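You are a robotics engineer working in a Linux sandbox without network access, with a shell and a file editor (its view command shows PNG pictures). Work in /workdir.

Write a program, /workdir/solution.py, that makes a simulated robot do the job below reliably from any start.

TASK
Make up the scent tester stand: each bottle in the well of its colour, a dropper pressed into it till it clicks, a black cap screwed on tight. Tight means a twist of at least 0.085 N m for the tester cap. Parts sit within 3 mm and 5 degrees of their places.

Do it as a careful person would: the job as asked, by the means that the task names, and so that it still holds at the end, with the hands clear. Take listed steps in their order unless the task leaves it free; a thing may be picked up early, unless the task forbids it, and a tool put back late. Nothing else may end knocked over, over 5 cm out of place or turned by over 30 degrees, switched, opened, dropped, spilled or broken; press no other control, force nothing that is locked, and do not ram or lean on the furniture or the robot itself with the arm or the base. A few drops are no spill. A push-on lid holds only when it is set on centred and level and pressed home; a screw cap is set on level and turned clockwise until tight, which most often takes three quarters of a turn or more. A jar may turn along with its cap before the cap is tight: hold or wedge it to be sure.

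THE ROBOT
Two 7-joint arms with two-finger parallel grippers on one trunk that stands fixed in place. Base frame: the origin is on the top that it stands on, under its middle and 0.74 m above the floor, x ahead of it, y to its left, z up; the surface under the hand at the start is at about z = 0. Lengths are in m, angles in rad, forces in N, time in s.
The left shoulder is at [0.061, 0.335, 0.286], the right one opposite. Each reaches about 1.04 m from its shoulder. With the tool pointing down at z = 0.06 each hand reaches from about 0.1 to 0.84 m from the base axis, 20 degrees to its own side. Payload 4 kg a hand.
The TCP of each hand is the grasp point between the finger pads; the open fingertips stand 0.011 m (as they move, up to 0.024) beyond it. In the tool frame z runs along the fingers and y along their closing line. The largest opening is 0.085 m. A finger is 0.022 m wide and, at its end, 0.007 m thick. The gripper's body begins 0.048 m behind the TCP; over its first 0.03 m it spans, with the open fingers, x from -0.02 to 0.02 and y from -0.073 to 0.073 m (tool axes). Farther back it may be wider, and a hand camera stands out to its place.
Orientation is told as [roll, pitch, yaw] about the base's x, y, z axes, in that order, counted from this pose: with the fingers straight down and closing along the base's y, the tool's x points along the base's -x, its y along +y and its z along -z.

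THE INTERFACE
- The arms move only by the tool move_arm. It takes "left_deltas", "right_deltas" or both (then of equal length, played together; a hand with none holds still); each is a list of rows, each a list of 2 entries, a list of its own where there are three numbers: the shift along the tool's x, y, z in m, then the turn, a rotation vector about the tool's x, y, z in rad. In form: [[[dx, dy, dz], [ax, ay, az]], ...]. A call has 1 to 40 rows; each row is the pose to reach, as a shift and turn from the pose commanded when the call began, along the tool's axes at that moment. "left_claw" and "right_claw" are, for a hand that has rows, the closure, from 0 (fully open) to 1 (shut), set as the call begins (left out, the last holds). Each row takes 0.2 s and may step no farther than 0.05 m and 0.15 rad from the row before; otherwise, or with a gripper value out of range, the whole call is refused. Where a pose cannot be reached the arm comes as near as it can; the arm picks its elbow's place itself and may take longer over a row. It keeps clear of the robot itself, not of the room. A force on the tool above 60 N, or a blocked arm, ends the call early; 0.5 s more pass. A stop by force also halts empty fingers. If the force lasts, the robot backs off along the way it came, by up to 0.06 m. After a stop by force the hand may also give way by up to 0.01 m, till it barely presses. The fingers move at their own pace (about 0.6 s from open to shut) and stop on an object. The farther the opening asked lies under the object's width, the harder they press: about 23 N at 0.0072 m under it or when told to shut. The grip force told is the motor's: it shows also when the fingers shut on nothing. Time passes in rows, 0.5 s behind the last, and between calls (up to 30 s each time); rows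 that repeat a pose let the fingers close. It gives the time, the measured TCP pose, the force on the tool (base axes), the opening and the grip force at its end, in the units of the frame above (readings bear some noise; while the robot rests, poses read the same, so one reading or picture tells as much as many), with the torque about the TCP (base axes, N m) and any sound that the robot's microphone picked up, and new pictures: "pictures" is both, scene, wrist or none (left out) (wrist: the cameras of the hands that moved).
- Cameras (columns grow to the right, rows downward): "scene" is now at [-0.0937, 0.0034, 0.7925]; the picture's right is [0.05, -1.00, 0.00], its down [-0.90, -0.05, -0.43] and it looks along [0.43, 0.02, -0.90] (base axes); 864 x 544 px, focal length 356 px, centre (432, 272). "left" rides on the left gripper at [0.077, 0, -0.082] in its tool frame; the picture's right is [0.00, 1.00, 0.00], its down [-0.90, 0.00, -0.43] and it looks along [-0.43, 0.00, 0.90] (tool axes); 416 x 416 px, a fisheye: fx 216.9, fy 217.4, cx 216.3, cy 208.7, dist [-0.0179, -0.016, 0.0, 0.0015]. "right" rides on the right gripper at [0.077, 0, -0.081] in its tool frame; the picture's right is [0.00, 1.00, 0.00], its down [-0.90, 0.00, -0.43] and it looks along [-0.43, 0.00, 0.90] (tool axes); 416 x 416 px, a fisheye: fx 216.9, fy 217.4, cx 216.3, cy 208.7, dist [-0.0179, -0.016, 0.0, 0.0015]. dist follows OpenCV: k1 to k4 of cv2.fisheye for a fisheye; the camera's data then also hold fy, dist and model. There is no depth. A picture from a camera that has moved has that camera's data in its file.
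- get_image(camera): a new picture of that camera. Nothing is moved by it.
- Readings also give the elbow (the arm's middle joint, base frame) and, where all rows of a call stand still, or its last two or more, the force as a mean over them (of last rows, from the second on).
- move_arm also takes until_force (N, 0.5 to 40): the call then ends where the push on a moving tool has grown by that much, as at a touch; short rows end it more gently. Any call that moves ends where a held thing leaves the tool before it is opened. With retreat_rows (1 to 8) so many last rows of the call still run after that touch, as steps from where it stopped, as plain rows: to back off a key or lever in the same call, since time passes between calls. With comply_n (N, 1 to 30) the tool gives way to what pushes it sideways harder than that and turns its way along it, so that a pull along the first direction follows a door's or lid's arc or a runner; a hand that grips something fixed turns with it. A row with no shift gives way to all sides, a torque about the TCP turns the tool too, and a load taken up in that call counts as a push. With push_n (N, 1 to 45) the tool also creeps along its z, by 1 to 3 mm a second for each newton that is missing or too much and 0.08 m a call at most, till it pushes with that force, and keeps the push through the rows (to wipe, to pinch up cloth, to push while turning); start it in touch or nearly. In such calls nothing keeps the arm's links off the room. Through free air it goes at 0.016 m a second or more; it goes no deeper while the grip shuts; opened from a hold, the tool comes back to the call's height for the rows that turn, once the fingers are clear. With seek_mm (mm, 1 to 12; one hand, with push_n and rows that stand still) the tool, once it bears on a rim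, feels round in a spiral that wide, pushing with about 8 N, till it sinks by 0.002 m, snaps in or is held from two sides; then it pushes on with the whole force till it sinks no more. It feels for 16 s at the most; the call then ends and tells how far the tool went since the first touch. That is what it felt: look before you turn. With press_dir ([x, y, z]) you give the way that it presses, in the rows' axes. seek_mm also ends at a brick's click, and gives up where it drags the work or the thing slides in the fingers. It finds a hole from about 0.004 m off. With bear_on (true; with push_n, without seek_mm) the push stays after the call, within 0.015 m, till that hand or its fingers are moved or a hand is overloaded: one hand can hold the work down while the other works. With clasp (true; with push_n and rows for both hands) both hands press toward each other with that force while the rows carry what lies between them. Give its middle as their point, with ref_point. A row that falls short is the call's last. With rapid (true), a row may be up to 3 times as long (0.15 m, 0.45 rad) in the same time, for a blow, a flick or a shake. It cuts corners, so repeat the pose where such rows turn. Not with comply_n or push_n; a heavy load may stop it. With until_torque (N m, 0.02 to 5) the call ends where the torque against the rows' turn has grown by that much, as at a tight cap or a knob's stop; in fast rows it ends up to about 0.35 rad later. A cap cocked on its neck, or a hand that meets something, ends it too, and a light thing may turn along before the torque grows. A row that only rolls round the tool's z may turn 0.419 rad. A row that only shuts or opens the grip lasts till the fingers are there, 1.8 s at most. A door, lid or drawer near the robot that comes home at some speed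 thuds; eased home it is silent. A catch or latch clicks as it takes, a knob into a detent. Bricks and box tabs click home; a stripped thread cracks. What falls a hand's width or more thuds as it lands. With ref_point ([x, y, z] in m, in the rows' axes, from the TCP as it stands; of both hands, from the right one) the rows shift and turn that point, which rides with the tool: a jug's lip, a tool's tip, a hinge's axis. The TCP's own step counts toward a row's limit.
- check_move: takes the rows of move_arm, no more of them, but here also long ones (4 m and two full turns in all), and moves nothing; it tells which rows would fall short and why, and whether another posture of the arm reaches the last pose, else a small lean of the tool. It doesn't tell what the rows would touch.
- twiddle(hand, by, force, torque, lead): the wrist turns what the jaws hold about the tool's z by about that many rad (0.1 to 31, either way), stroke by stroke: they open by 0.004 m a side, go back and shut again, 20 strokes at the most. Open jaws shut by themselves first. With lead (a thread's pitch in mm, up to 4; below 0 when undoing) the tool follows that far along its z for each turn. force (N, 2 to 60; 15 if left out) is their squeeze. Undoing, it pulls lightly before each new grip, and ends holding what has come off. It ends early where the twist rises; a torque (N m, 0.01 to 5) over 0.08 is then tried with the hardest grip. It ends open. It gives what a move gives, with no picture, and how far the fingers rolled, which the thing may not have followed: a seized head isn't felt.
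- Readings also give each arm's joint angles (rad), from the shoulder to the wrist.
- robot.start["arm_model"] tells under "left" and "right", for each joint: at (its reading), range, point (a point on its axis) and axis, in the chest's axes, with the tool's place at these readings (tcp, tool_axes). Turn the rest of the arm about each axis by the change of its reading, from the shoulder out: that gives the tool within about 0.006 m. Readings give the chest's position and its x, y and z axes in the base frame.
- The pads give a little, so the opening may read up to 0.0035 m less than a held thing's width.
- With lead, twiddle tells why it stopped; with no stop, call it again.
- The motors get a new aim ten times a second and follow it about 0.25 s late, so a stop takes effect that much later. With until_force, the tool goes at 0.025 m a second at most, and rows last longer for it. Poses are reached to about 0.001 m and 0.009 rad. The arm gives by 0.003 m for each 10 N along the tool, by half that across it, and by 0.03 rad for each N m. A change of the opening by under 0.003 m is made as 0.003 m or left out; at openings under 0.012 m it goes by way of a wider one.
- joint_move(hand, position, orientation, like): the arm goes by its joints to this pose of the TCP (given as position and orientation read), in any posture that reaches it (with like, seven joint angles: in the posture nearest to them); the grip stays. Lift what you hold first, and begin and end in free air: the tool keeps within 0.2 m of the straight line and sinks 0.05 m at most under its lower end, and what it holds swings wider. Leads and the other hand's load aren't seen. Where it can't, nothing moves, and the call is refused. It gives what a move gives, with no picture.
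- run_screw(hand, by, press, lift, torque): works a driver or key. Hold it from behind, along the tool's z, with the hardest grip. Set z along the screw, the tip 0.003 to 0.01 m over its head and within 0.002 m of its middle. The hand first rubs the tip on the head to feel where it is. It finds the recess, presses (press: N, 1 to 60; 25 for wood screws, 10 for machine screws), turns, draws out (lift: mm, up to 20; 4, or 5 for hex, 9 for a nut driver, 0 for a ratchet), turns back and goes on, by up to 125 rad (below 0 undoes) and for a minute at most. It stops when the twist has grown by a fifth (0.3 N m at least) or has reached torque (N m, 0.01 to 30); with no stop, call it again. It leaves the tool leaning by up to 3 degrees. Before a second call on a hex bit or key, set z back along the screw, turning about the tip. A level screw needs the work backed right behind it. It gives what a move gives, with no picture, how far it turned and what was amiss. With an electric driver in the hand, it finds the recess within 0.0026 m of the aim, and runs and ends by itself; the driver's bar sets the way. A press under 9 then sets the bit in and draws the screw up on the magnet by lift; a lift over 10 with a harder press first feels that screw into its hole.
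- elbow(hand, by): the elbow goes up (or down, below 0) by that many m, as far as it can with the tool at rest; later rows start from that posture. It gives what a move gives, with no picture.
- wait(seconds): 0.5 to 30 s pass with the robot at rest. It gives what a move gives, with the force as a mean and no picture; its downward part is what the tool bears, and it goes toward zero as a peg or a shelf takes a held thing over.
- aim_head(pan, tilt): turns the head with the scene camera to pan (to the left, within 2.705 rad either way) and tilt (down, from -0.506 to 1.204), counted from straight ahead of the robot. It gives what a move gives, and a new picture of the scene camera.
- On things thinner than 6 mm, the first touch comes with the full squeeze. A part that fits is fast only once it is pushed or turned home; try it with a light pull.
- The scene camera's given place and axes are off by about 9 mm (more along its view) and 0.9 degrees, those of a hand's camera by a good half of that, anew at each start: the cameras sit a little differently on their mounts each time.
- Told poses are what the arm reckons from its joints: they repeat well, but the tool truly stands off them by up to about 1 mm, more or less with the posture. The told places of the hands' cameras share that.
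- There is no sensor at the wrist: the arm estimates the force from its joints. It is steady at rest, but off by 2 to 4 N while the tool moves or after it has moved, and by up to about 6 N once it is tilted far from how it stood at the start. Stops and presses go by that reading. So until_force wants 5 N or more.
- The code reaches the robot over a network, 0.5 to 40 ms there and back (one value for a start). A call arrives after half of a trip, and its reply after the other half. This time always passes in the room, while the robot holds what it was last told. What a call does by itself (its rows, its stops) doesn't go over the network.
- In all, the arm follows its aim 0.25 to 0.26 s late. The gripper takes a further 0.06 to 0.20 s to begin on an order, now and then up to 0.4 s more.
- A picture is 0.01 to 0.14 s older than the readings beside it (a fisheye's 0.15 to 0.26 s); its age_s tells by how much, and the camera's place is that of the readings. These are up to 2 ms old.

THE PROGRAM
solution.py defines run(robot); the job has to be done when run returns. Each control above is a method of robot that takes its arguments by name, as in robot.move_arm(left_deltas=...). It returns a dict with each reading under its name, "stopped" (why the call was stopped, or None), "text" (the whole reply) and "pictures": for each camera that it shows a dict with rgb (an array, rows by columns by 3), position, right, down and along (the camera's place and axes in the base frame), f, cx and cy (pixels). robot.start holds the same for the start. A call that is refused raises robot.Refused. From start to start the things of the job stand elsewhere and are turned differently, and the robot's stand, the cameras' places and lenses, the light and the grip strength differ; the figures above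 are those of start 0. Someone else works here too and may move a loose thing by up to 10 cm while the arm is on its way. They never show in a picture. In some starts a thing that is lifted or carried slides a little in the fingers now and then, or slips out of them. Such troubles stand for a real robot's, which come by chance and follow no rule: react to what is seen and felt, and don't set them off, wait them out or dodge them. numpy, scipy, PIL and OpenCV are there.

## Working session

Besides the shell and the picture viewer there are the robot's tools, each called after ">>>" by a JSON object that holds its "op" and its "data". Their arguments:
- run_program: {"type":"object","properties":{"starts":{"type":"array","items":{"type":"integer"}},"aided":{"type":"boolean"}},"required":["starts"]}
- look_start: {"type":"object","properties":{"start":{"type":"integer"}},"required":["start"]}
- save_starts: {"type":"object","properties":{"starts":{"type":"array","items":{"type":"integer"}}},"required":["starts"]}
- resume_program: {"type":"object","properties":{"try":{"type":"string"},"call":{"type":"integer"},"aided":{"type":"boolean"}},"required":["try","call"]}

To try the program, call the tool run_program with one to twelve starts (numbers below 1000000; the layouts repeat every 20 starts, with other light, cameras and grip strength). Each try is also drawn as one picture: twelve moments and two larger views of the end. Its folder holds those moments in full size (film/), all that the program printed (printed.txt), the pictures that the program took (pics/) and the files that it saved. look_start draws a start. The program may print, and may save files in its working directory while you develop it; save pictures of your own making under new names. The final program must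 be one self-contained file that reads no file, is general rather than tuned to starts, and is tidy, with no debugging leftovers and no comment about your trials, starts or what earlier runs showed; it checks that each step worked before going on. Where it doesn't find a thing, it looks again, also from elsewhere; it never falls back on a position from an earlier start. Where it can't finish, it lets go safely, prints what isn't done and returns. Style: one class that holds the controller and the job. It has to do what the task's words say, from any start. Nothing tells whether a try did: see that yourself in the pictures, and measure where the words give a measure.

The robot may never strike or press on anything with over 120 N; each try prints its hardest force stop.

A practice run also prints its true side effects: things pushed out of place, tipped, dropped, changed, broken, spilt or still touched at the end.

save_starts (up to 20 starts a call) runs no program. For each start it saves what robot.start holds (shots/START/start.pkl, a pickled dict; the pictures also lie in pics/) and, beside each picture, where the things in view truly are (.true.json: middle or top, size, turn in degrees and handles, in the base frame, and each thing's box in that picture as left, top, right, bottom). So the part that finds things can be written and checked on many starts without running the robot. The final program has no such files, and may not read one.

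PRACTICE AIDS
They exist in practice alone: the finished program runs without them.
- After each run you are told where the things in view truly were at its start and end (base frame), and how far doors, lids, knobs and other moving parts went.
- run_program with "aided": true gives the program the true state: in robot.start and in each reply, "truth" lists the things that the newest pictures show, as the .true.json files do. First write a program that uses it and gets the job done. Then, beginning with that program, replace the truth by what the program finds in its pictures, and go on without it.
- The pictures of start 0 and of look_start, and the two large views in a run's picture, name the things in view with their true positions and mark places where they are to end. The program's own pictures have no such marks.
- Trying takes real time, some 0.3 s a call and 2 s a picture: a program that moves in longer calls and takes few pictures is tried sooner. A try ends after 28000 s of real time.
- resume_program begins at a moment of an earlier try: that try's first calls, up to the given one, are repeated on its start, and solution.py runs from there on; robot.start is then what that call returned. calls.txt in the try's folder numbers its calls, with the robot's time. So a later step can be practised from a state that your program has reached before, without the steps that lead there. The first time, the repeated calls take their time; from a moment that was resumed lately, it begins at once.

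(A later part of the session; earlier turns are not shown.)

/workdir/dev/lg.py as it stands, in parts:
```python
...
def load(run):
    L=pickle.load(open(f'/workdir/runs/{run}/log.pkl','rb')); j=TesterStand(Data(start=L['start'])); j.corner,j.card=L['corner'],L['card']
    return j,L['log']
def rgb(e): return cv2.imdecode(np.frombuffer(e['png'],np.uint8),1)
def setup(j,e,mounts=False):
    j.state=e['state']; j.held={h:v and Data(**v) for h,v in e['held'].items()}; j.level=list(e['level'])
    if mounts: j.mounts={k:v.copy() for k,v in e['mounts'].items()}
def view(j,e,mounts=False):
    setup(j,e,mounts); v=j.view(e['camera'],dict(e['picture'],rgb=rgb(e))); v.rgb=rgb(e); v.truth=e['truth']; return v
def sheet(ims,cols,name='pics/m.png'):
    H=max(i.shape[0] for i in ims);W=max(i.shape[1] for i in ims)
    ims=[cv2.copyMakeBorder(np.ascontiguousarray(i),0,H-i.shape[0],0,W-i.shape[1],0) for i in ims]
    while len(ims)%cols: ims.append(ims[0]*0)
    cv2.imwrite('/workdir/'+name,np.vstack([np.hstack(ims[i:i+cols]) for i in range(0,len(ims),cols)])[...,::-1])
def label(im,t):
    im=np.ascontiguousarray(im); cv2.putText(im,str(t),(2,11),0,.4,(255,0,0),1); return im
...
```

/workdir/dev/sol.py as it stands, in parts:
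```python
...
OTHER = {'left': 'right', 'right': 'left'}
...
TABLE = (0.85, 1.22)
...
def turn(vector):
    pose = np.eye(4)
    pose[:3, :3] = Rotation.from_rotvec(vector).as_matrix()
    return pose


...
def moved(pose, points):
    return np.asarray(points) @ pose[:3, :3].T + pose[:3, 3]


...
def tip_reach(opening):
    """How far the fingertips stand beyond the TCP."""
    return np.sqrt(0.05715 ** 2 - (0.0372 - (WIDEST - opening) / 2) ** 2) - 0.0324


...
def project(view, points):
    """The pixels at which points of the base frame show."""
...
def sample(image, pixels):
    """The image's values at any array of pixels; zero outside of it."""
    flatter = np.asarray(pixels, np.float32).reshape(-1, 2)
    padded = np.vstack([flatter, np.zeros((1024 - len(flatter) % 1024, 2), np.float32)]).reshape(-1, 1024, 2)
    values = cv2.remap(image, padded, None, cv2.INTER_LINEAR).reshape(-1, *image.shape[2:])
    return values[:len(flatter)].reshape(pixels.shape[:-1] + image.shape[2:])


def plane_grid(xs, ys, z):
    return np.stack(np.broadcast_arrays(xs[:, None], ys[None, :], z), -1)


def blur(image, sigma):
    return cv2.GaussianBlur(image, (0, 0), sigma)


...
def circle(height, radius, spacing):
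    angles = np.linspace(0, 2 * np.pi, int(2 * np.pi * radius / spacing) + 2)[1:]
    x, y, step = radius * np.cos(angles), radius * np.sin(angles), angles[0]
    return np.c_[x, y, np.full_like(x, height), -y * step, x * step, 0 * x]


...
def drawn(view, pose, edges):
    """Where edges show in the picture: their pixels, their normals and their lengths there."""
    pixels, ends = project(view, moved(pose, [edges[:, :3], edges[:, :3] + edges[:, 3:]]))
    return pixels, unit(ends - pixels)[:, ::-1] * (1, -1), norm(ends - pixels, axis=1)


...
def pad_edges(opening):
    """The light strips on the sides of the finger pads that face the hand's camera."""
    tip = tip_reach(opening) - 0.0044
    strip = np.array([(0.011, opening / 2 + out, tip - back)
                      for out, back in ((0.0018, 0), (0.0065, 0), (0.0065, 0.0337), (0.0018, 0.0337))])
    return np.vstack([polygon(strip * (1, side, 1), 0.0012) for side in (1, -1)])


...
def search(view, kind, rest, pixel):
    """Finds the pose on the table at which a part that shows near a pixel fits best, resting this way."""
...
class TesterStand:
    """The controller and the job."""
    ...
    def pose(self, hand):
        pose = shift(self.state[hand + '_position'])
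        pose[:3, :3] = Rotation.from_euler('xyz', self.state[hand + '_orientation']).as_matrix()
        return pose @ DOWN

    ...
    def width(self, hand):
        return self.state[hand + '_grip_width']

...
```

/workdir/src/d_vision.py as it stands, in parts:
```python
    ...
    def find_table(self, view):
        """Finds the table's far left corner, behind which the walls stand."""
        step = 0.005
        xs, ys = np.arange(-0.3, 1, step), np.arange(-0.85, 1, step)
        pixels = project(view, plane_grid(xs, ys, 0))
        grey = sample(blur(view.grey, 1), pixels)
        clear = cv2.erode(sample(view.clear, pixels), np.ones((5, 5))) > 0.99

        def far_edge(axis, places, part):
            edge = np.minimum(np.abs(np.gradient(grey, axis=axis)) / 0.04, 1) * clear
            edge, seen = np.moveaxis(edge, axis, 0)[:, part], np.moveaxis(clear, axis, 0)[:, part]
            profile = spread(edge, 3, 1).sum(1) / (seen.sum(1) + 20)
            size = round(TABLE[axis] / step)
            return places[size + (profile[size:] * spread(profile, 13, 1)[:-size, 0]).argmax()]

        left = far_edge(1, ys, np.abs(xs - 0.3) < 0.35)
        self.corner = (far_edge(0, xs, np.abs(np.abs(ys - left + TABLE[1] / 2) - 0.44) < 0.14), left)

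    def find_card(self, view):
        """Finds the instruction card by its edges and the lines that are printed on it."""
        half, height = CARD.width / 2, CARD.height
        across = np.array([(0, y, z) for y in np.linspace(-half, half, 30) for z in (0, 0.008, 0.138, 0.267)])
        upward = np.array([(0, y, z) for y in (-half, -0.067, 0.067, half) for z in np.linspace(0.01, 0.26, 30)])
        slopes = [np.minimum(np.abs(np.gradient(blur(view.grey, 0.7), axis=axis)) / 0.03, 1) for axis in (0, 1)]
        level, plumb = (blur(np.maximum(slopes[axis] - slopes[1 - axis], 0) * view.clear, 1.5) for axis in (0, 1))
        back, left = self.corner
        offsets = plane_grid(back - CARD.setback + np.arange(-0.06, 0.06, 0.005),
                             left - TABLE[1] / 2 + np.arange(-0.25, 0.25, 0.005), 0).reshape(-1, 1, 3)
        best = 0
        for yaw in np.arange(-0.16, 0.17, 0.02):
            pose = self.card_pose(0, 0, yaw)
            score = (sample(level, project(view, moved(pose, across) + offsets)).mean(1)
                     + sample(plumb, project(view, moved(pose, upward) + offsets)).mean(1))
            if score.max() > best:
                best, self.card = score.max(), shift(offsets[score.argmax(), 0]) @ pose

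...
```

```bash
cd /workdir/dev; cat > t_y4.py <<'E'
from lg import *
G=pickle.load(open('/tmp/hos.pkl','rb')); out=np.load('/tmp/y2.npy'); ims=[]
I=np.array([s['ideal'] for s in G if s['ideal'] is not None and norm(s['ideal'])<.005]); print('sd',I.std(0)*1000)
ns=[int(r[0]) for r in out if r[2]<0 and r[1]==0][::5]+[int(r[0]) for r in out if r[2]<0 and r[1]==1][::15]+[281,282]
for n in ns:
    s=G[n]; j=TesterStand(Data(start=s['start'])); j.corner=s['corner']
    for e in (s['views'][0],s['views'][3]):
        setup(j,e,True); v=j.view(e['camera'],dict(e['picture'],rgb=rgb(e))); o=OTHER[e['camera']]; T=j.pose(o)
        im=np.uint8(255*(rgb(e)/255.)**.7)
        for P in (T,T@turn(np.pi*Z)):
            for q in drawn(v,P,pad_edges(j.width(o)))[0][::5]: cv2.circle(im,tuple(np.int32(q.round())),0,(255,0,0),-1)
        ims.append(label(im,f"{n} {s['kind']}"))
sheet(ims,4)
E
OMP_NUM_THREADS=1 python3 t_y4.py
```

```text
sd [1.01538859 0.60871651 0.88108554]
```

View /workdir/pics/m.png

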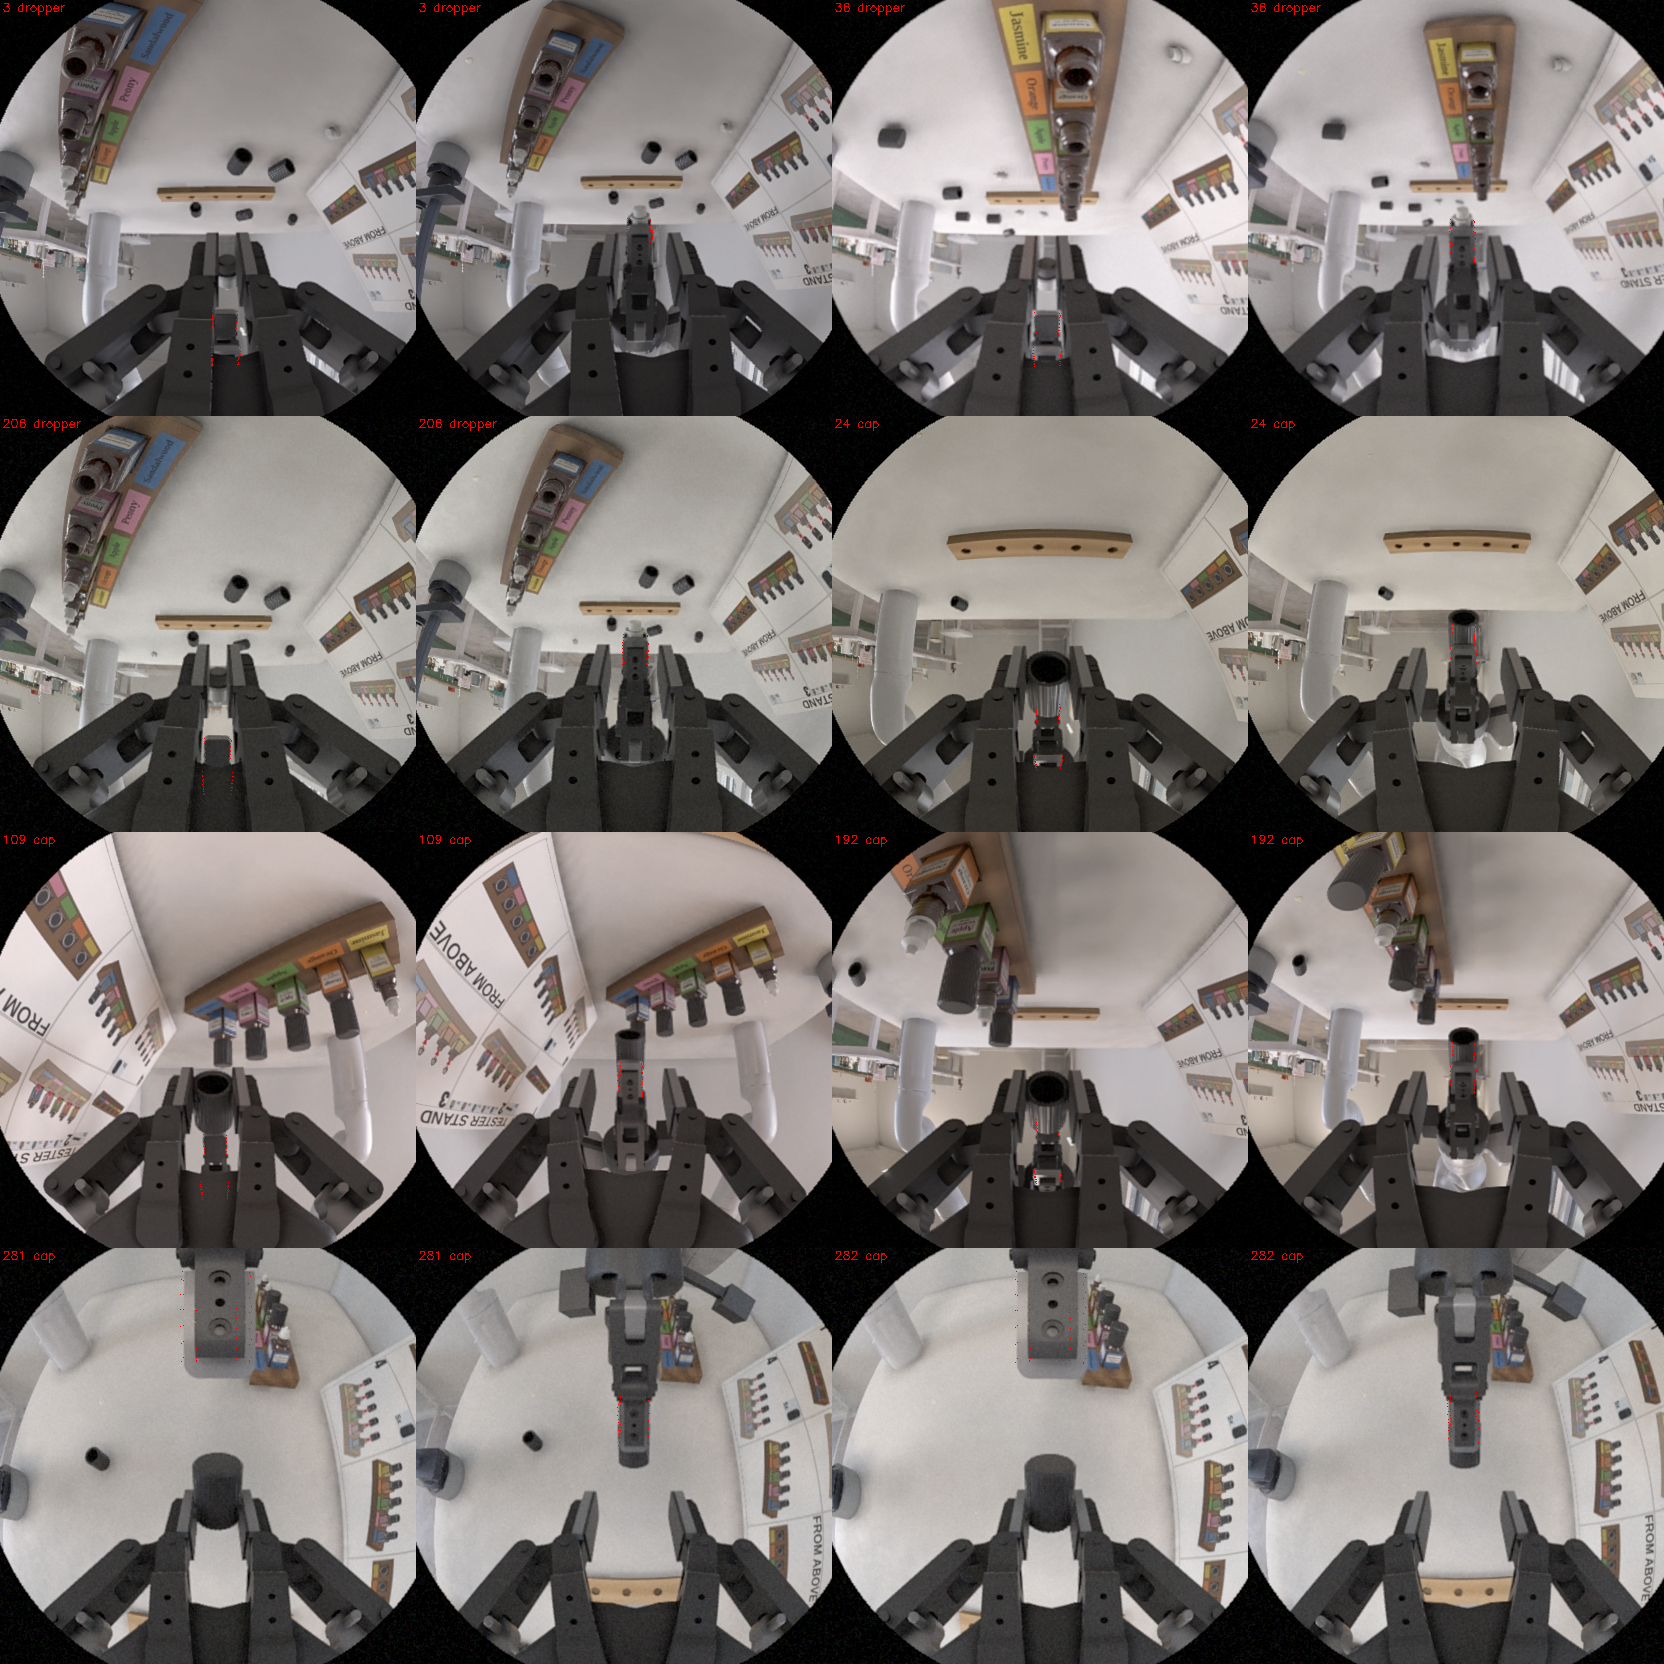

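```bash
cd /workdir/dev; cat > t_y5.py <<'E'
from lg import *
G=pickle.load(open('/tmp/hos.pkl','rb')); out=np.load('/tmp/y2.npy'); act=np.load('/tmp/act.npy'); V=[]
for r in out:
    s=G[int(r[0])]; j=TesterStand(Data(start=s['start'])); j.corner=s['corner']; row=[]
    for e in (s['views'][0],s['views'][3]):
        setup(j,e,True); v=j.view(e['camera'],dict(e['picture'],rgb=rgb(e))); o=OTHER[e['camera']]
        row.append((Data(pose=v.pose,grey=v.grey,focal=v.focal,centre=v.centre,dist=v.dist),j.pose(o),j.width(o)))
    V.append(row)
pickle.dump(V,open('/tmp/y5.pkl','wb'))
E
OMP_NUM_THREADS=1 python3 t_y5.py; cat > t_y6.py <<'E'
from lg import *
G=pickle.load(open('/tmp/hos.pkl','rb')); out=np.load('/tmp/y2.npy'); act=np.load('/tmp/act.npy'); V=pickle.load(open('/tmp/y5.pkl','rb'))
np.set_printoptions(suppress=True,precision=2,linewidth=200)
def axis(view,tool,opening,depth=.008,half=65,z0=.003,z1=.036,soft=.02):
    side=np.sign(moved(inv(tool),view.pose[:3,3])[1]); xs=np.arange(-100,101)*.0002
    g=plane_grid(xs,tip_reach(opening)-np.arange(z0,z1,.001),side*(opening/2+depth))[...,[0,2,1]]
    d=np.tanh(np.gradient(sample(blur(view.grey,.7),project(view,moved(tool,g))),axis=0)/soft)
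    sc=np.array([-(d[m-half:m+half+1]*d[m-half:m+half+1][::-1]).sum()/((d[m-half:m+half+1]**2).sum()+1e-6) for m in range(70,131)])
    k=sc.argmax(); return xs[70+k]*1000,sc[k],sc[np.abs(np.arange(61)-k)>6].max()
for kw in ({},{'depth':.011},{'depth':.0065},{'soft':.05},{'soft':.01},{'half':70},{'z1':.05}):
    R=np.array([[axis(*v,**kw) for v in row] for row in V]); y=out[:,3]-act[:,0]; t=''
    for f in (1,-1):
        for k in (0,1):
            m=(out[:,2]*f>0)&(out[:,1]==k); t+=' | f%d k%d pre %.2f post %.2f diff %.2f'%(f,k,(y+R[:,0,0])[m].std(),(y+R[:,1,0])[m].std(),(R[:,0,0]-R[:,1,0])[m].std())
    print(kw,t)
R=np.array([[axis(*v) for v in row] for row in V])
for f in (1,-1):
    m=out[:,2]*f>0; print(f,'pre score',np.percentile(R[m,0,1],[0,5,50,100]),'post',np.percentile(R[m,1,1],[0,5,50,100]))
for r,x,q in zip(out,act,R):
    if abs(q[0,0]-q[1,0])>.9: print(G[int(r[0])]['run'],r[:5],'act',x[0].round(1),'edge',r[[5,10]],'sym',q.ravel())
E
OMP_NUM_THREADS=1 python3 t_y6.py
```

```text
{}  | f1 k0 pre 0.83 post 1.10 diff 0.81 | f1 k1 pre 0.85 post 1.34 diff 1.14 | f-1 k0 pre 2.50 post 0.78 diff 2.64 | f-1 k1 pre 3.07 post 0.83 diff 3.24
{'depth': 0.011}  | f1 k0 pre 0.92 post 1.16 diff 0.93 | f1 k1 pre 0.82 post 1.34 diff 1.08 | f-1 k0 pre 2.72 post 0.80 diff 2.90 | f-1 k1 pre 2.76 post 0.84 diff 2.93
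{'depth': 0.0065}  | f1 k0 pre 0.85 post 1.11 diff 0.84 | f1 k1 pre 0.87 post 1.34 diff 1.13 | f-1 k0 pre 2.59 post 0.78 diff 2.70 | f-1 k1 pre 3.08 post 0.82 diff 3.04
{'soft': 0.05}  | f1 k0 pre 0.82 post 1.03 diff 0.72 | f1 k1 pre 0.83 post 1.23 diff 0.98 | f-1 k0 pre 2.50 post 0.80 diff 2.68 | f-1 k1 pre 3.14 post 0.85 diff 3.27
{'soft': 0.01}  | f1 k0 pre 0.91 post 1.23 diff 1.00 | f1 k1 pre 0.85 post 1.37 diff 1.15 | f-1 k0 pre 2.66 post 0.78 diff 2.84 | f-1 k1 pre 3.20 post 1.12 diff 3.55
{'half': 70}  | f1 k0 pre 0.83 post 1.11 diff 0.82 | f1 k1 pre 0.85 post 1.38 diff 1.17 | f-1 k0 pre 2.62 post 0.78 diff 2.77 | f-1 k1 pre 2.99 post 0.83 diff 3.13
{'z1': 0.05}  | f1 k0 pre 0.84 post 1.04 diff 0.65 | f1 k1 pre 0.84 post 0.93 diff 0.51 | f-1 k0 pre 2.72 post 0.77 diff 2.86 | f-1 k1 pre 3.04 post 0.83 diff 3.20
1 pre score [0.33 0.49 0.71 0.91] post [0.24 0.43 0.73 0.98]
-1 pre score [0.06 0.18 0.39 0.83] post [0.44 0.56 0.86 0.97]
012_start2 [ 0.    0.    1.   -0.64 -0.18] act 0.6 edge [ 0.09 -0.19] sym [0.   0.84 0.34 1.8  0.45 0.37]
012_start2 [ 1.   0.   1.   0.1 -0.5] act -0.2 edge [0.01 0.14] sym [0.   0.84 0.34 1.6  0.42 0.41]
012_start2 [ 3.    0.   -1.   -0.58  0.99] act 0.1 edge [ 1.12 -0.33] sym [5.   0.56 0.12 0.   0.73 0.42]
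012_start2 [ 4.    0.   -1.   -0.82  1.9 ] act -0.8 edge [-1.63  0.18] sym [4.6  0.63 0.52 0.2  0.89 0.59]
012_start2 [ 5.    1.    1.   -1.78 -1.9 ] act -0.4 edge [ 0.32 -0.89] sym [ 0.8   0.67  0.33 -0.4   0.64  0.27]
012_start2 [ 6.    1.    1.   -0.16  0.5 ] act 0.1 edge [-0.35  0.47] sym [-0.8   0.73  0.31  0.2   0.7   0.23]
012_start2 [ 7.    1.    1.    0.81 -0.38] act 0.4 edge [-0.55  0.52] sym [-1.    0.67  0.31  0.    0.62  0.32]
012_start2 [ 8.    1.    1.    0.53 -0.8 ] act 0.3 edge [0.19 0.3 ] sym [0.   0.76 0.31 4.8  0.38 0.36]
012_start4 [16.    0.   -1.    0.78  1.46] act 0.3 edge [3.46 0.15] sym [-4.6   0.79  0.75  0.    0.95  0.61]
012_start4 [19.    0.   -1.    0.64  1.19] act 0.4 edge [ 2.89 -0.05] sym [-5.    0.8   0.65  0.    0.97  0.64]
012_start5 [32.    1.   -1.    0.68  0.6 ] act -0.4 edge [-5.02  0.03] sym [1.2  0.22 0.2  0.   0.76 0.41]
012_start6 [42.    1.   -1.    0.27  0.52] act -1.2 edge [-5.62 -0.14] sym [2.   0.43 0.25 0.   0.88 0.35]
012_start6 [45.    1.   -1.    0.05 -0.1 ] act 0.2 edge [6.3  0.02] sym [-1.4   0.47  0.2   0.    0.88  0.42]
012_start8 [65.    1.   -1.   -0.99  0.89] act -0.8 edge [ 1.61 -0.03] sym [-5.2   0.21  0.16  0.    0.8   0.41]
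012_start9 [72.    1.   -1.    0.87  0.52] act -0.1 edge [ 0.48 -0.04] sym [1.8  0.39 0.28 0.   0.93 0.38]
012_start9 [74.    1.   -0.98  0.95  0.24] act -0.2 edge [ 5.01 -0.18] sym [-2.    0.23  0.15 -0.2   0.95  0.46]
012_start9 [76.    1.   -1.   -0.17 -0.  ] act -0.4 edge [ 0.56 -0.31] sym [ 1.4   0.33  0.22 -0.4   0.87  0.41]
014_start0 [88.   1.  -1.   1.6 -0.2] act 0.4 edge [-0.79 -0.97] sym [ 2.    0.5   0.31 -0.8   0.9   0.4 ]
014_start1 [97.    1.   -1.   -1.04  1.2 ] act -0.0 edge [1.93 0.24] sym [-1.4   0.22  0.19  0.2   0.89  0.42]
014_start10 [100.     0.     1.    -0.25  -0.8 ] act 0.1 edge [ 0.05 -0.06] sym [0.   0.81 0.31 2.   0.34 0.19]
014_start10 [101.     0.     1.    -0.13  -0.8 ] act 0.5 edge [ 0.08 -0.02] sym [0.   0.79 0.32 4.4  0.24 0.21]
014_start10 [104.     0.     0.98  -1.    -0.5 ] act -0.7 edge [-0.43  0.02] sym [-0.4   0.76  0.3   1.8   0.45  0.33]
014_start10 [105.     1.    -1.     0.62   0.  ] act 0.2 edge [0.07 0.64] sym [-2.8   0.37  0.35  0.    0.63  0.4 ]
014_start10 [106.     1.    -1.    -0.41  -0.1 ] act 0.2 edge [-7.06  0.07] sym [4.   0.55 0.37 0.   0.8  0.45]
014_start10 [108.     1.     1.    -1.05  -1.2 ] act 0.0 edge [-0.03  0.53] sym [-0.2   0.78  0.28  5.    0.38  0.33]
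014_start10 [109.    1.   -1.   -0.5  -0.6] act -0.2 edge [-7.24  0.18] sym [4.2  0.63 0.36 0.   0.84 0.43]
014_start12 [126.     1.    -1.    -0.56  -0.2 ] act -0.4 edge [-0.52  0.33] sym [3.6  0.33 0.26 0.   0.85 0.46]
014_start13 [139.     1.    -1.    -0.54  -0.6 ] act -0.9 edge [6.89 0.28] sym [-6.    0.19  0.09  0.2   0.81  0.43]
014_start14 [142.     0.    -1.     0.87   1.7 ] act 0.0 edge [ 6.53 -0.24] sym [-2.    0.48  0.44  0.2   0.72  0.52]
014_start14 [145.     1.    -1.    -1.05   1.4 ] act -0.6 edge [-5.81  0.32] sym [-2.2   0.24  0.23  0.2   0.83  0.36]
014_start14 [148.     1.    -1.     0.47  -0.3 ] act -0.5 edge [-0.69 -0.01] sym [-2.6   0.24  0.2   0.    0.53  0.34]
014_start15 [162.     1.    -1.     0.66   0.7 ] act -0.1 edge [-4.98  3.2 ] sym [ 4.4   0.28  0.2  -0.2   0.69  0.41]
014_start16 [169.     1.    -1.    -0.49   0.41] act -0.1 edge [-2.99 -0.24] sym [ 6.    0.4   0.16 -0.6   0.57  0.38]
014_start17 [174.     0.     1.     0.82   0.71] act -0.6 edge [0.28 0.02] sym [0.2  0.85 0.39 2.   0.49 0.29]
014_start17 [175.     0.     1.     1.18  -1.2 ] act 0.5 edge [0.25 0.08] sym [0.2  0.85 0.39 4.6  0.43 0.33]
014_start17 [179.     1.     1.     1.45  -0.7 ] act 0.7 edge [-0.    0.48] sym [0.   0.88 0.38 2.6  0.43 0.25]
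014_start17 [180.     1.     1.     1.15  -0.3 ] act 0.1 edge [ 0.23 -0.  ] sym [0.2  0.87 0.37 2.   0.48 0.24]
014_start17 [182.     1.     1.    -0.17  -0.2 ] act -0.9 edge [ 0.2  -0.12] sym [0.2  0.86 0.38 1.8  0.49 0.23]
014_start17 [183.     1.    -1.    -1.55   0.91] act -0.9 edge [-5.01 -0.53] sym [3.6  0.27 0.22 0.   0.68 0.45]
014_start18 [187.     0.     0.98   0.98   0.6 ] act -0.0 edge [-0.26 -0.67] sym [-0.2   0.79  0.31  0.8   0.48  0.42]
014_start18 [189.     1.     1.    -1.07  -0.5 ] act -1.0 edge [-0.3  -0.38] sym [-0.2   0.86  0.43  1.2   0.49  0.37]
014_start18 [190.     1.    -1.     0.59  -1.  ] act 0.4 edge [4.79 0.29] sym [2.2  0.57 0.4  0.2  0.87 0.52]
014_start19 [202.     1.    -1.    -3.09  -1.31] act 0.5 edge [-5.9   0.38] sym [6.   0.31 0.3  0.2  0.79 0.45]
015_start102 [203.     0.     1.    -0.81   0.51] act 0.1 edge [-0.07 -0.22] sym [-0.2   0.88  0.33  1.6   0.48  0.41]
015_start102 [208.     1.     1.    -1.44  -0.2 ] act -0.6 edge [ 0.01 -0.26] sym [-0.2   0.81  0.31  1.6   0.41  0.41]
015_start102 [209.     1.    -1.    -1.18   1.  ] act -0.6 edge [3.81 0.16] sym [-1.4   0.21  0.2   0.2   0.79  0.4 ]
015_start103 [216.     0.     1.    -1.17  -0.9 ] act 0.0 edge [0.86 0.21] sym [0.8  0.89 0.32 4.8  0.47 0.3 ]
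015_start103 [218.     1.     1.    -1.04  -1.2 ] act -0.2 edge [0.41 0.17] sym [0.4  0.88 0.29 3.8  0.35 0.33]
015_start103 [220.     1.     1.     0.88  -0.7 ] act 0.6 edge [0.62 0.71] sym [0.6  0.87 0.3  5.2  0.51 0.35]
015_start103 [221.     1.     1.    -0.94  -0.9 ] act -0.4 edge [0.47 0.19] sym [0.6  0.84 0.3  3.2  0.43 0.38]
015_start104 [228.     1.    -1.    -0.94  -0.19] act -1.1 edge [ 6.03 -0.15] sym [-5.6   0.14  0.11  0.    0.84  0.34]
015_start104 [229.    1.   -1.   -0.5   0.2] act -1.1 edge [-5.88 -0.17] sym [ 6.    0.08  0.04 -0.2   0.58  0.39]
015_start104 [231.     1.    -0.98  -0.06   0.9 ] act -0.5 edge [ 6.15 -0.56] sym [-1.2   0.06 -0.03  0.4   0.71  0.43]
015_start105 [239.    1.   -1.    0.   -0.5] act 0.3 edge [-6.45 -0.21] sym [ 5.4   0.29  0.27 -0.4   0.44  0.41]
015_start106 [249.     1.    -1.     0.36  -0.7 ] act -0.5 edge [-5.31 -0.74] sym [ 0.8   0.41  0.34 -0.4   0.88  0.4 ]
015_start106 [251.     1.    -1.    -1.85  -1.3 ] act -1.3 edge [-2.88 -0.67] sym [ 3.8   0.54  0.44 -0.8   0.92  0.49]
015_start107 [253.     0.     1.     1.15   0.89] act -0.1 edge [-1.58 -1.43] sym [-2.4   0.55  0.27 -1.4   0.86  0.33]
015_start107 [255.     0.     1.    -1.71  -0.2 ] act -0.4 edge [1.76 1.63] sym [2.4  0.5  0.3  1.4  0.82 0.38]
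015_start108 [264.     0.     1.    -3.11   0.91] act 0.0 edge [2.28 2.18] sym [2.4  0.76 0.27 3.4  0.51 0.38]
015_start109 [279.     1.    -1.    -0.47   0.1 ] act 0.4 edge [6.33 0.61] sym [-5.8   0.25  0.2   0.6   0.92  0.38]
015_start109 [280.     1.    -1.    -0.25  -0.3 ] act -0.7 edge [-5.68 -0.81] sym [ 0.8   0.31  0.17 -0.6   0.92  0.39]
```

```bash
cd /workdir/dev; cat > t_y7.py <<'E'
from lg import *
G=pickle.load(open('/tmp/hos.pkl','rb')); out=np.load('/tmp/y2.npy'); act=np.load('/tmp/act.npy'); V=pickle.load(open('/tmp/y5.pkl','rb'))
np.set_printoptions(suppress=True,precision=2,linewidth=200)
def axis(view,tool,opening,depth=.008,half=65,z0=.003,z1=.036,soft=.05,normed=True):
    side=np.sign(moved(inv(tool),view.pose[:3,3])[1]); n=half+25; xs=np.arange(-n,n+1)*.0002
    g=plane_grid(xs,tip_reach(opening)-np.arange(z0,z1,.001),side*(opening/2+depth))[...,[0,2,1]]
    d=np.tanh(np.gradient(sample(blur(view.grey,.7),project(view,moved(tool,g))),axis=0)/soft)
    sc=np.array([-(d[m-half:m+half+1]*d[m-half:m+half+1][::-1]).sum()/((d[m-half:m+half+1]**2).sum()+1e-6 if normed else 1) for m in range(half,half+51)])
    k=sc.argmax(); return xs[half+k]*1000,sc[k],sc[np.abs(np.arange(51)-k)>6].max()
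pre=np.array([axis(*row[0])[0] for row in V]); f=out[:,2]>0
ref=np.median([pre,out[:,5],out[:,10]],axis=0); y=out[:,3]-act[:,0]
for kw in [dict(z1=z1,half=h,soft=s,depth=d) for z1 in (.05,.07,.09) for h in (70,100) for s in (.05,.15) for d in (.012,)]+[dict(z1=.07,half=100,soft=.05,depth=d) for d in (.008,.018)]:
    R=np.array([axis(*row[1],**kw) for row in V]); e=(R[:,0]-ref)[f]
    print(kw,'vs ref sd %.2f max %.1f n>1 %d'%(e.std(),np.abs(e).max(),(np.abs(e)>1).sum()),'res d %.2f c %.2f flipped %.2f'%((y+R[:,0])[f&(out[:,1]==0)].std(),(y+R[:,0])[f&(out[:,1]==1)].std(),(y+R[:,0])[~f].std()),'score',np.percentile(R[:,1],[0,5,50]),'margin',np.percentile(R[:,2]/R[:,1],[50,95,100]))
print('ref',(y+ref)[f&(out[:,1]==0)].std(),(y+ref)[f&(out[:,1]==1)].std())
E
OMP_NUM_THREADS=1 python3 t_y7.py
```

```text
{'z1': 0.05, 'half': 70, 'soft': 0.05, 'depth': 0.012} vs ref sd 0.33 max 1.6 n>1 2 res d 0.83 c 0.86 flipped 0.85 score [0.22 0.42 0.78] margin [0.34 0.73 0.97]
{'z1': 0.05, 'half': 70, 'soft': 0.15, 'depth': 0.012} vs ref sd 0.37 max 2.9 n>1 2 res d 0.80 c 0.87 flipped 0.91 score [0.23 0.44 0.79] margin [0.3  0.65 0.92]
{'z1': 0.05, 'half': 100, 'soft': 0.05, 'depth': 0.012} vs ref sd 0.45 max 4.8 n>1 2 res d 0.80 c 0.93 flipped 0.86 score [0.15 0.37 0.73] margin [0.33 0.69 0.95]
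{'z1': 0.05, 'half': 100, 'soft': 0.15, 'depth': 0.012} vs ref sd 0.31 max 1.3 n>1 1 res d 0.79 c 0.84 flipped 0.93 score [0.14 0.4  0.74] margin [0.27 0.62 0.89]
{'z1': 0.07, 'half': 70, 'soft': 0.05, 'depth': 0.012} vs ref sd 0.32 max 1.3 n>1 2 res d 0.81 c 0.88 flipped 0.83 score [0.23 0.43 0.69] margin [0.31 0.65 0.99]
{'z1': 0.07, 'half': 70, 'soft': 0.15, 'depth': 0.012} vs ref sd 0.34 max 1.3 n>1 4 res d 0.80 c 0.87 flipped 0.90 score [0.22 0.4  0.7 ] margin [0.26 0.59 0.98]
{'z1': 0.07, 'half': 100, 'soft': 0.05, 'depth': 0.012} vs ref sd 0.29 max 0.9 n>1 0 res d 0.80 c 0.81 flipped 0.85 score [0.2  0.41 0.68] margin [0.29 0.57 0.93]
{'z1': 0.07, 'half': 100, 'soft': 0.15, 'depth': 0.012} vs ref sd 0.30 max 1.3 n>1 2 res d 0.82 c 0.81 flipped 0.90 score [0.19 0.42 0.71] margin [0.23 0.52 0.98]
{'z1': 0.09, 'half': 70, 'soft': 0.05, 'depth': 0.012} vs ref sd 0.33 max 1.3 n>1 2 res d 0.82 c 0.88 flipped 0.83 score [0.28 0.38 0.66] margin [0.3  0.67 0.99]
{'z1': 0.09, 'half': 70, 'soft': 0.15, 'depth': 0.012} vs ref sd 0.36 max 1.7 n>1 4 res d 0.81 c 0.83 flipped 0.92 score [0.26 0.38 0.68] margin [0.26 0.64 0.94]
{'z1': 0.09, 'half': 100, 'soft': 0.05, 'depth': 0.012} vs ref sd 0.30 max 1.3 n>1 2 res d 0.84 c 0.82 flipped 0.82 score [0.3  0.44 0.69] margin [0.24 0.5  0.89]
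{'z1': 0.09, 'half': 100, 'soft': 0.15, 'depth': 0.012} vs ref sd 0.30 max 1.1 n>1 2 res d 0.85 c 0.82 flipped 0.89 score [0.32 0.46 0.74] margin [0.19 0.44 0.8 ]
{'z1': 0.07, 'half': 100, 'soft': 0.05, 'depth': 0.008} vs ref sd 0.32 max 1.1 n>1 2 res d 0.84 c 0.81 flipped 0.83 score [0.2  0.41 0.69] margin [0.29 0.57 0.99]
{'z1': 0.07, 'half': 100, 'soft': 0.05, 'depth': 0.018} vs ref sd 0.30 max 0.8 n>1 0 res d 0.80 c 0.82 flipped 0.91 score [0.2  0.4  0.67] margin [0.27 0.55 0.96]
ref 0.7915966754538423 0.8232548770898658
```

```bash
cd /workdir; python3 - <<'E'
import glob,re
for f in sorted(glob.glob('runs/01[245]_start*/trace.txt')):
    L=open(f).read().split('\n'); out=[]; cur=None
    for l in L:
        if ' AIM dropper' in l:
            m=re.search(r'miss \[(.*?), (.*?)\] tilt (\d+)',l); cur='[m%.1f t%s'%((float(m[1])**2+float(m[2])**2)**.5,m[3]); hops=0; continue
        if cur is None: continue
        if 'glide<lower' in l: hops+=1
        if 'LOWERED' in l: cur+=' h%s'%l.split()[-1]+(' hops%d'%hops if hops else '')
        if 'press<click_in' in l or 'press<lower' in l: cur+=' P'+re.search(r"'push_n': (\d+)",l)[1]
        if 'FORCED' in l: cur+=' F'
        if 'snap' in l: cur+=' snap'
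        if 'SEATED' in l or 'SETBACK' in l: out.append(cur+(' X' if 'SETBACK' in l else '')+']'); cur=None
    print(f.split('/')[1][:3]+f.split('start')[1][:-10],' '.join(out))
E
```

```text
0122 [m419.6 t102 snap h0.4 hops1] [m374.6 t102 h1.0 hops1 P18 snap] [m469.2 t102 h1.2 hops1 P18 snap] [m1.1 t1 h1.0 hops1 P18 snap] [m57.2 t0 snap h-0.8 hops1]
0123 [m427.2 t102 h1.6 hops1 P18 snap] [m410.1 t102 snap h1.9 hops1] [m452.0 t102 h2.7 hops1 P18 snap] [m1.2 t8 h3.2 hops1 P18 P24 P32 X] [m0.9 t15 h1.8 hops1 P18 P24 P32 X] [m0.9 t15 h1.7 hops1 P18 P24 P32 X] [m127.0 t103 h2.4 hops1 P18 snap]
0124 [m596.3 t102 h1.2 hops1 P18 snap] [m543.8 t102 P10 snap h-0.5 hops2] [m1.0 t2 h0.9 hops1 P18 snap] [m56.1 t0 P10 h6.3 hops2 X] [m56.0 t0 P10 h5.9 hops2 X] [m56.3 t0 P10 h6.9 hops2 X] [m56.2 t0 h2.2 hops1 P18 snap] [m56.2 t0 P10 h-0.5 hops2 P18 snap]
0125 [m224.7 t102 h2.1 hops1 P18 snap] [m223.9 t102 h2.5 hops1 P18 snap] [m202.5 t102 h1.8 hops1 P18 snap] [m204.8 t102 h1.9 hops1 P18 snap] [m0.9 t6 h-0.0 hops1 P18 snap]
0126 [m133.9 t102 h2.2 hops1 P18 snap] [m178.2 t102 P10 h2.0 hops2 P18 snap] [m1.1 t3 snap h1.3 hops1] [m167.2 t0 h2.2 hops1 P18 snap] [m223.6 t0 P10 h1.3 hops2 P18 snap]
0127 [m278.9 t102 snap h1.1 hops1] [m331.8 t102 h2.0 hops1 P18 snap] [m386.9 t102 h0.9 hops1 P18 snap] [m179.6 t102 h0.9 hops1 P18 snap] [m0.6 t3 h1.3 hops1 P18 snap]
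0128 [m327.0 t102 h-3.2 hops1 P18 snap] [m301.5 t102 snap h0.2 hops1] [m0.7 t2 h1.6 hops1 P18 snap] [m56.8 t0 h0.9 hops1 P18 snap] [m110.8 t0 h1.0 hops1 P18 snap]
0129 [m1.3 t0 h2.5 hops1 P18 snap] [m55.1 t0 h2.2 hops1 P18 snap] [m110.8 t0 h2.5 hops1 P18 snap] [m167.0 t0 h2.8 hops1 P18 snap] [m55.6 t0 h0.8 hops1 P18 snap]
0140 [m1.7 t2 h2.6 P18 snap] [m0.5 t2 h1.7 P18 snap] [m3.6 t4 P10 h1.3 hops6 P18 P24 P32 X] [m2.1 t20 h4.1 hops2 P18 P24 P32 X] [m12.7 t15 P10 h13.6 hops6 X] [m1.2 t2 h1.5 P18 snap] [m0.3 t3 h1.7 P18 snap] [m17.3 t4 P10 h5.7 hops6 X] [m27.3 t4 h-0.9 P18 P24 P32 X] [m30.5 t19 h-4.4 P18 P24 P32 X] [m30.6 t1 h-4.9 P18 P24 P32 X] [m31.2 t1 h-4.7 P18 P24 P32 X] [m32.0 t2 h-9.6 X] [m30.5 t1 h-6.5 P18 P24 P32 X] [m56.4 t1 h-6.8 P18 P24 P32 X] [m55.0 t2 h-8.5 X] [m56.0 t2 h-9.6 X] [m56.5 t1 h-7.1 P18 P24 P32 X]
0141 [m1.2 t3 h1.0 P18 snap] [m0.6 t3 h1.5 P18 snap] [m1.8 t2 h2.4 P18 snap] [m1.1 t3 snap h1.2] [m0.9 t2 h1.3 P18 snap]
01410 [m2.3 t3 h1.2 hops2 P18 snap] [m0.6 t3 h0.5 P18 snap] [m2.8 t3 snap h0.5 hops3] [m0.6 t3 h1.7 P18 snap] [m0.5 t1 snap h1.1]
01411 [m1.3 t3 h1.6 hops1 P18 snap] [m0.9 t1 h0.5 P18 snap] [m2.9 t2 h1.2 hops4 P18 snap] [m0.4 t1 h1.5 P18 snap] [m1.1 t5 h2.6 P18 snap]
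01412 [m1.5 t1 h0.6 P18 snap] [m1.0 t2 h2.2 P18 snap] [m1.9 t2 h2.2 hops1 P18 snap] [m0.6 t1 h1.9 P18 snap] [m0.8 t1 h1.9 P18 snap]
01413 [m3.5 t0 P10 h1.4 hops6 P18 snap] [m1.8 t2 h1.9 P18 snap] [m3.1 t1 P10 h1.9 hops6 P18 snap] [m1.0 t1 h2.0 P18 snap] [m0.9 t1 h1.3 P18 snap]
01414 [m2.0 t3 P10 h1.3 hops6 P18 snap] [m0.6 t4 snap h1.5] [m4.1 t2 h0.7 hops1 P18 snap] [m1.3 t3 h1.3 P18 snap] [m0.8 t0 h1.5 P18 snap]
01415 [m1.9 t2 P10 h2.2 hops6 P18 snap] [m0.8 t0 h1.6 P18 snap] [m3.5 t2 h3.0 hops1 P18 snap] [m0.3 t3 h2.0 P18 snap] [m0.6 t1 snap h1.4]
01416 [m2.3 t2 h3.0 hops2 P18 snap] [m0.4 t4 h3.5 P18 P24 snap] [m2.8 t1 h2.2 hops4 P18 snap] [m0.5 t1 h1.7 P18 snap] [m1.6 t1 h1.7 P18 snap]
01417 [m3.3 t3 h1.6 hops1 P18 snap] [m1.3 t2 h1.4 P18 snap] [m3.3 t2 P10 h1.4 hops6 P18 P24 P32 X] [m1.3 t13 P10 h4.1 hops6 P18 snap] [m1.0 t2 snap h0.8] [m1.6 t4 h0.8 P18 snap]
01418 [m3.0 t2 h2.7 hops4 P18 snap] [m0.8 t0 h2.1 P18 snap] [m2.7 t2 h1.9 hops1 P18 snap] [m0.8 t2 h1.6 P18 snap] [m1.3 t3 snap h1.3]
01419 [m2.7 t3 h2.5 P18 snap] [m0.8 t2 h2.6 P18 snap] [m2.0 t2 snap h0.9 hops2] [m1.3 t1 h2.4 P18 snap] [m1.3 t1 h2.4 P18 snap]
015102 [m1.0 t1 snap h1.0 P18] [m1.1 t0 h1.9 F P18 snap] [m2.6 t1 h1.0 hops2 P18 snap] [m1.2 t1 h2.7 P18 snap] [m1.6 t1 h2.3 P18 snap]
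015103 [m1.2 t1 h0.8 P18 snap] [m1.4 t2 h0.6 F P18 snap] [m2.2 t1 h0.9 hops1 P18 snap] [m0.4 t1 snap h0.5 P18] [m0.8 t2 h1.1 P18 snap]
015104 [m0.9 t4 snap h1.8 P18] [m0.8 t1 h1.8 F P18 snap] [m3.3 t5 h2.5 hops7 P18 P24 snap] [m1.5 t2 h1.7 P18 snap] [m1.3 t2 h1.4 P18 snap]
015105 [m0.7 t3 h2.4 P18 snap] [m1.4 t4 h1.4 hops2 F P18 snap] [m3.6 t2 h2.3 hops2 P18 snap] [m1.0 t3 snap h0.3 P18] [m0.6 t1 snap h0.6 P18]
015106 [m1.1 t5 h1.0 P18 snap] [m1.1 t3 h1.0 F P18 snap] [m2.8 t2 h6.7 hops15 X] [m0.9 t12 h1.7 hops2 P18 P24 snap] [m1.7 t1 h0.1 P18 snap] [m1.5 t2 h0.8 P18 snap]
015107 [m3.0 t2 snap h5.0 hops15 X] [m53.4 t1 h21.8 hops15 X] [m55.8 t17 h15.4 hops15 X] [m0.4 t5 h0.7 P18 snap] [m0.7 t3 h2.0 F P18 snap] [m55.9 t1 h-8.0 X] [m56.3 t1 h-9.4 X] [m57.1 t1 h-8.1 X] [m55.9 t3 h-9.8 X] [m57.0 t2 h-8.8 X] [m56.8 t3 h-8.3 X] [m55.4 t4 h-9.1 X] [m56.8 t4 h-9.0 X] [m55.3 t3 h-9.4 X] [m0.5 t2 h2.4 P18 snap] [m0.6 t1 h2.8 P18 snap]
015108 [m3.2 t1 h1.9 P18 X] [m5.6 t1 h2.0 F X] [m0.4 t1 snap h3.4 hops1 P18] [m4.4 t0 h1.9 P18 X] [m1.3 t1 h1.1 P18 snap] [m1.4 t3 snap h1.8 P18] [m4.3 t2 h1.7 P18 X] [m2.3 t1 snap h3.3 hops7 P18]
015109 [m1.1 t2 h1.9 P18 snap] [m0.4 t3 snap h0.3 F P18] [m2.9 t3 h1.4 hops7 P18 snap] [m2.3 t4 h0.5 hops3 P18 snap] [m1.4 t1 h0.5 P18 snap]
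```

```bash
free -g; df -h /tmp | tail -1; cd /workdir; cp -r src src_bak4; python3 - <<'E'
import re
p='/workdir/src/d_vision.py'; s=open(p).read()
s=s.replace('''    def find_card(self, view):''','''    def trace_table(self, views):
        """Refines the table's corner by the shadows that run between it and the walls."""
        across = np.arange(-0.08, 0.08, 0.002)
        back, left = self.corner
        beside = left - TABLE[1] / 2 + np.r_[-0.55:-0.33:0.01, 0.33:0.55:0.01]
        grids = (plane_grid(back + across, beside, 0), plane_grid(np.arange(0, 0.6, 0.01), left + across, 0).swapaxes(0, 1))
        for axis, grid in enumerate(grids):
            profile = -1e-6 * np.abs(across)
            for view in views:
                pixels = project(view, grid)
                trust = (sample(view.clear, pixels).min(0) > 0.99) / norm(grid[0] - view.pose[:3, 3], axis=1) ** 4
                profile = profile - np.tanh(np.gradient(sample(blur(view.grey, 0.7), pixels), axis=0) / 0.03) @ trust
            self.corner[axis] += across[profile.argmax()]

    def find_card(self, view):''')
s=s.replace('''        self.corner = (far_edge(0, xs, np.abs(np.abs(ys - left + TABLE[1] / 2) - 0.44) < 0.14), left)''',
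'''        self.corner = np.array((far_edge(0, xs, np.abs(np.abs(ys - left + TABLE[1] / 2) - 0.44) < 0.14), left))''')
open(p,'w').write(s)
E
grep -n "TABLE\|corner" src/*.py
```

```text
               total        used        free      shared  buff/cache   available
Mem:               3           0           2           0           1           3
Swap:              0           0           0
/dev/vda        252G  6.8G   75G   9% /
src/a_head.py:35:TABLE = (0.85, 1.22)
src/a_head.py:214:    corners = [(x, side * (width / 2 + 0.007), tip_reach(width))
src/a_head.py:216:    return moved(pose, corners)[:, 2].min()
src/b_optics.py:48:def polygon(corners, spacing):
src/b_optics.py:49:    return np.vstack([line(start, end, spacing) for start, end in zip(corners, np.roll(corners, -1, 0))])
src/b_optics.py:186:            corners = (np.unique((cube + middle) * half, axis=0) @ row[:9].reshape(3, 3).T + row[9:12])[:, None]
src/b_optics.py:187:            points = (corners + unit(cube) * (1.06 * row[15] + margin)).reshape(-1, 3)
src/c_motion.py:12:        self.corner = self.card = self.stand = self.board = self.tags = None
src/c_motion.py:113:        back, left = self.corner
src/c_motion.py:118:            return blocks + [block(self.card_pose(back - CARD.setback, left - TABLE[1] / 2, 0),
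src/d_vision.py:38:        """Finds the table's far left corner, behind which the walls stand."""
src/d_vision.py:49:            size = round(TABLE[axis] / step)
src/d_vision.py:53:        self.corner = np.array((far_edge(0, xs, np.abs(np.abs(ys - left + TABLE[1] / 2) - 0.44) < 0.14), left))
src/d_vision.py:56:        """Refines the table's corner by the shadows that run between it and the walls."""
src/d_vision.py:58:        back, left = self.corner
src/d_vision.py:59:        beside = left - TABLE[1] / 2 + np.r_[-0.55:-0.33:0.01, 0.33:0.55:0.01]
src/d_vision.py:67:            self.corner[axis] += across[profile.argmax()]
src/d_vision.py:76:        back, left = self.corner
src/d_vision.py:78:                             left - TABLE[1] / 2 + np.arange(-0.25, 0.25, 0.005), 0).reshape(-1, 1, 3)
src/d_vision.py:93:        on_table = (np.abs(ground - self.corner + np.array(TABLE) / 2) < np.array(TABLE) / 2 - 0.035).all(2)
src/d_vision.py:106:        grid = plane_grid(*[edge - np.arange(0, size, step)[::-1] for edge, size in zip(self.corner, TABLE)],
src/d_vision.py:177:        middle = self.corner[1] - TABLE[1] / 2
src/d_vision.py:211:        middle = self.corner[1] - TABLE[1] / 2
```

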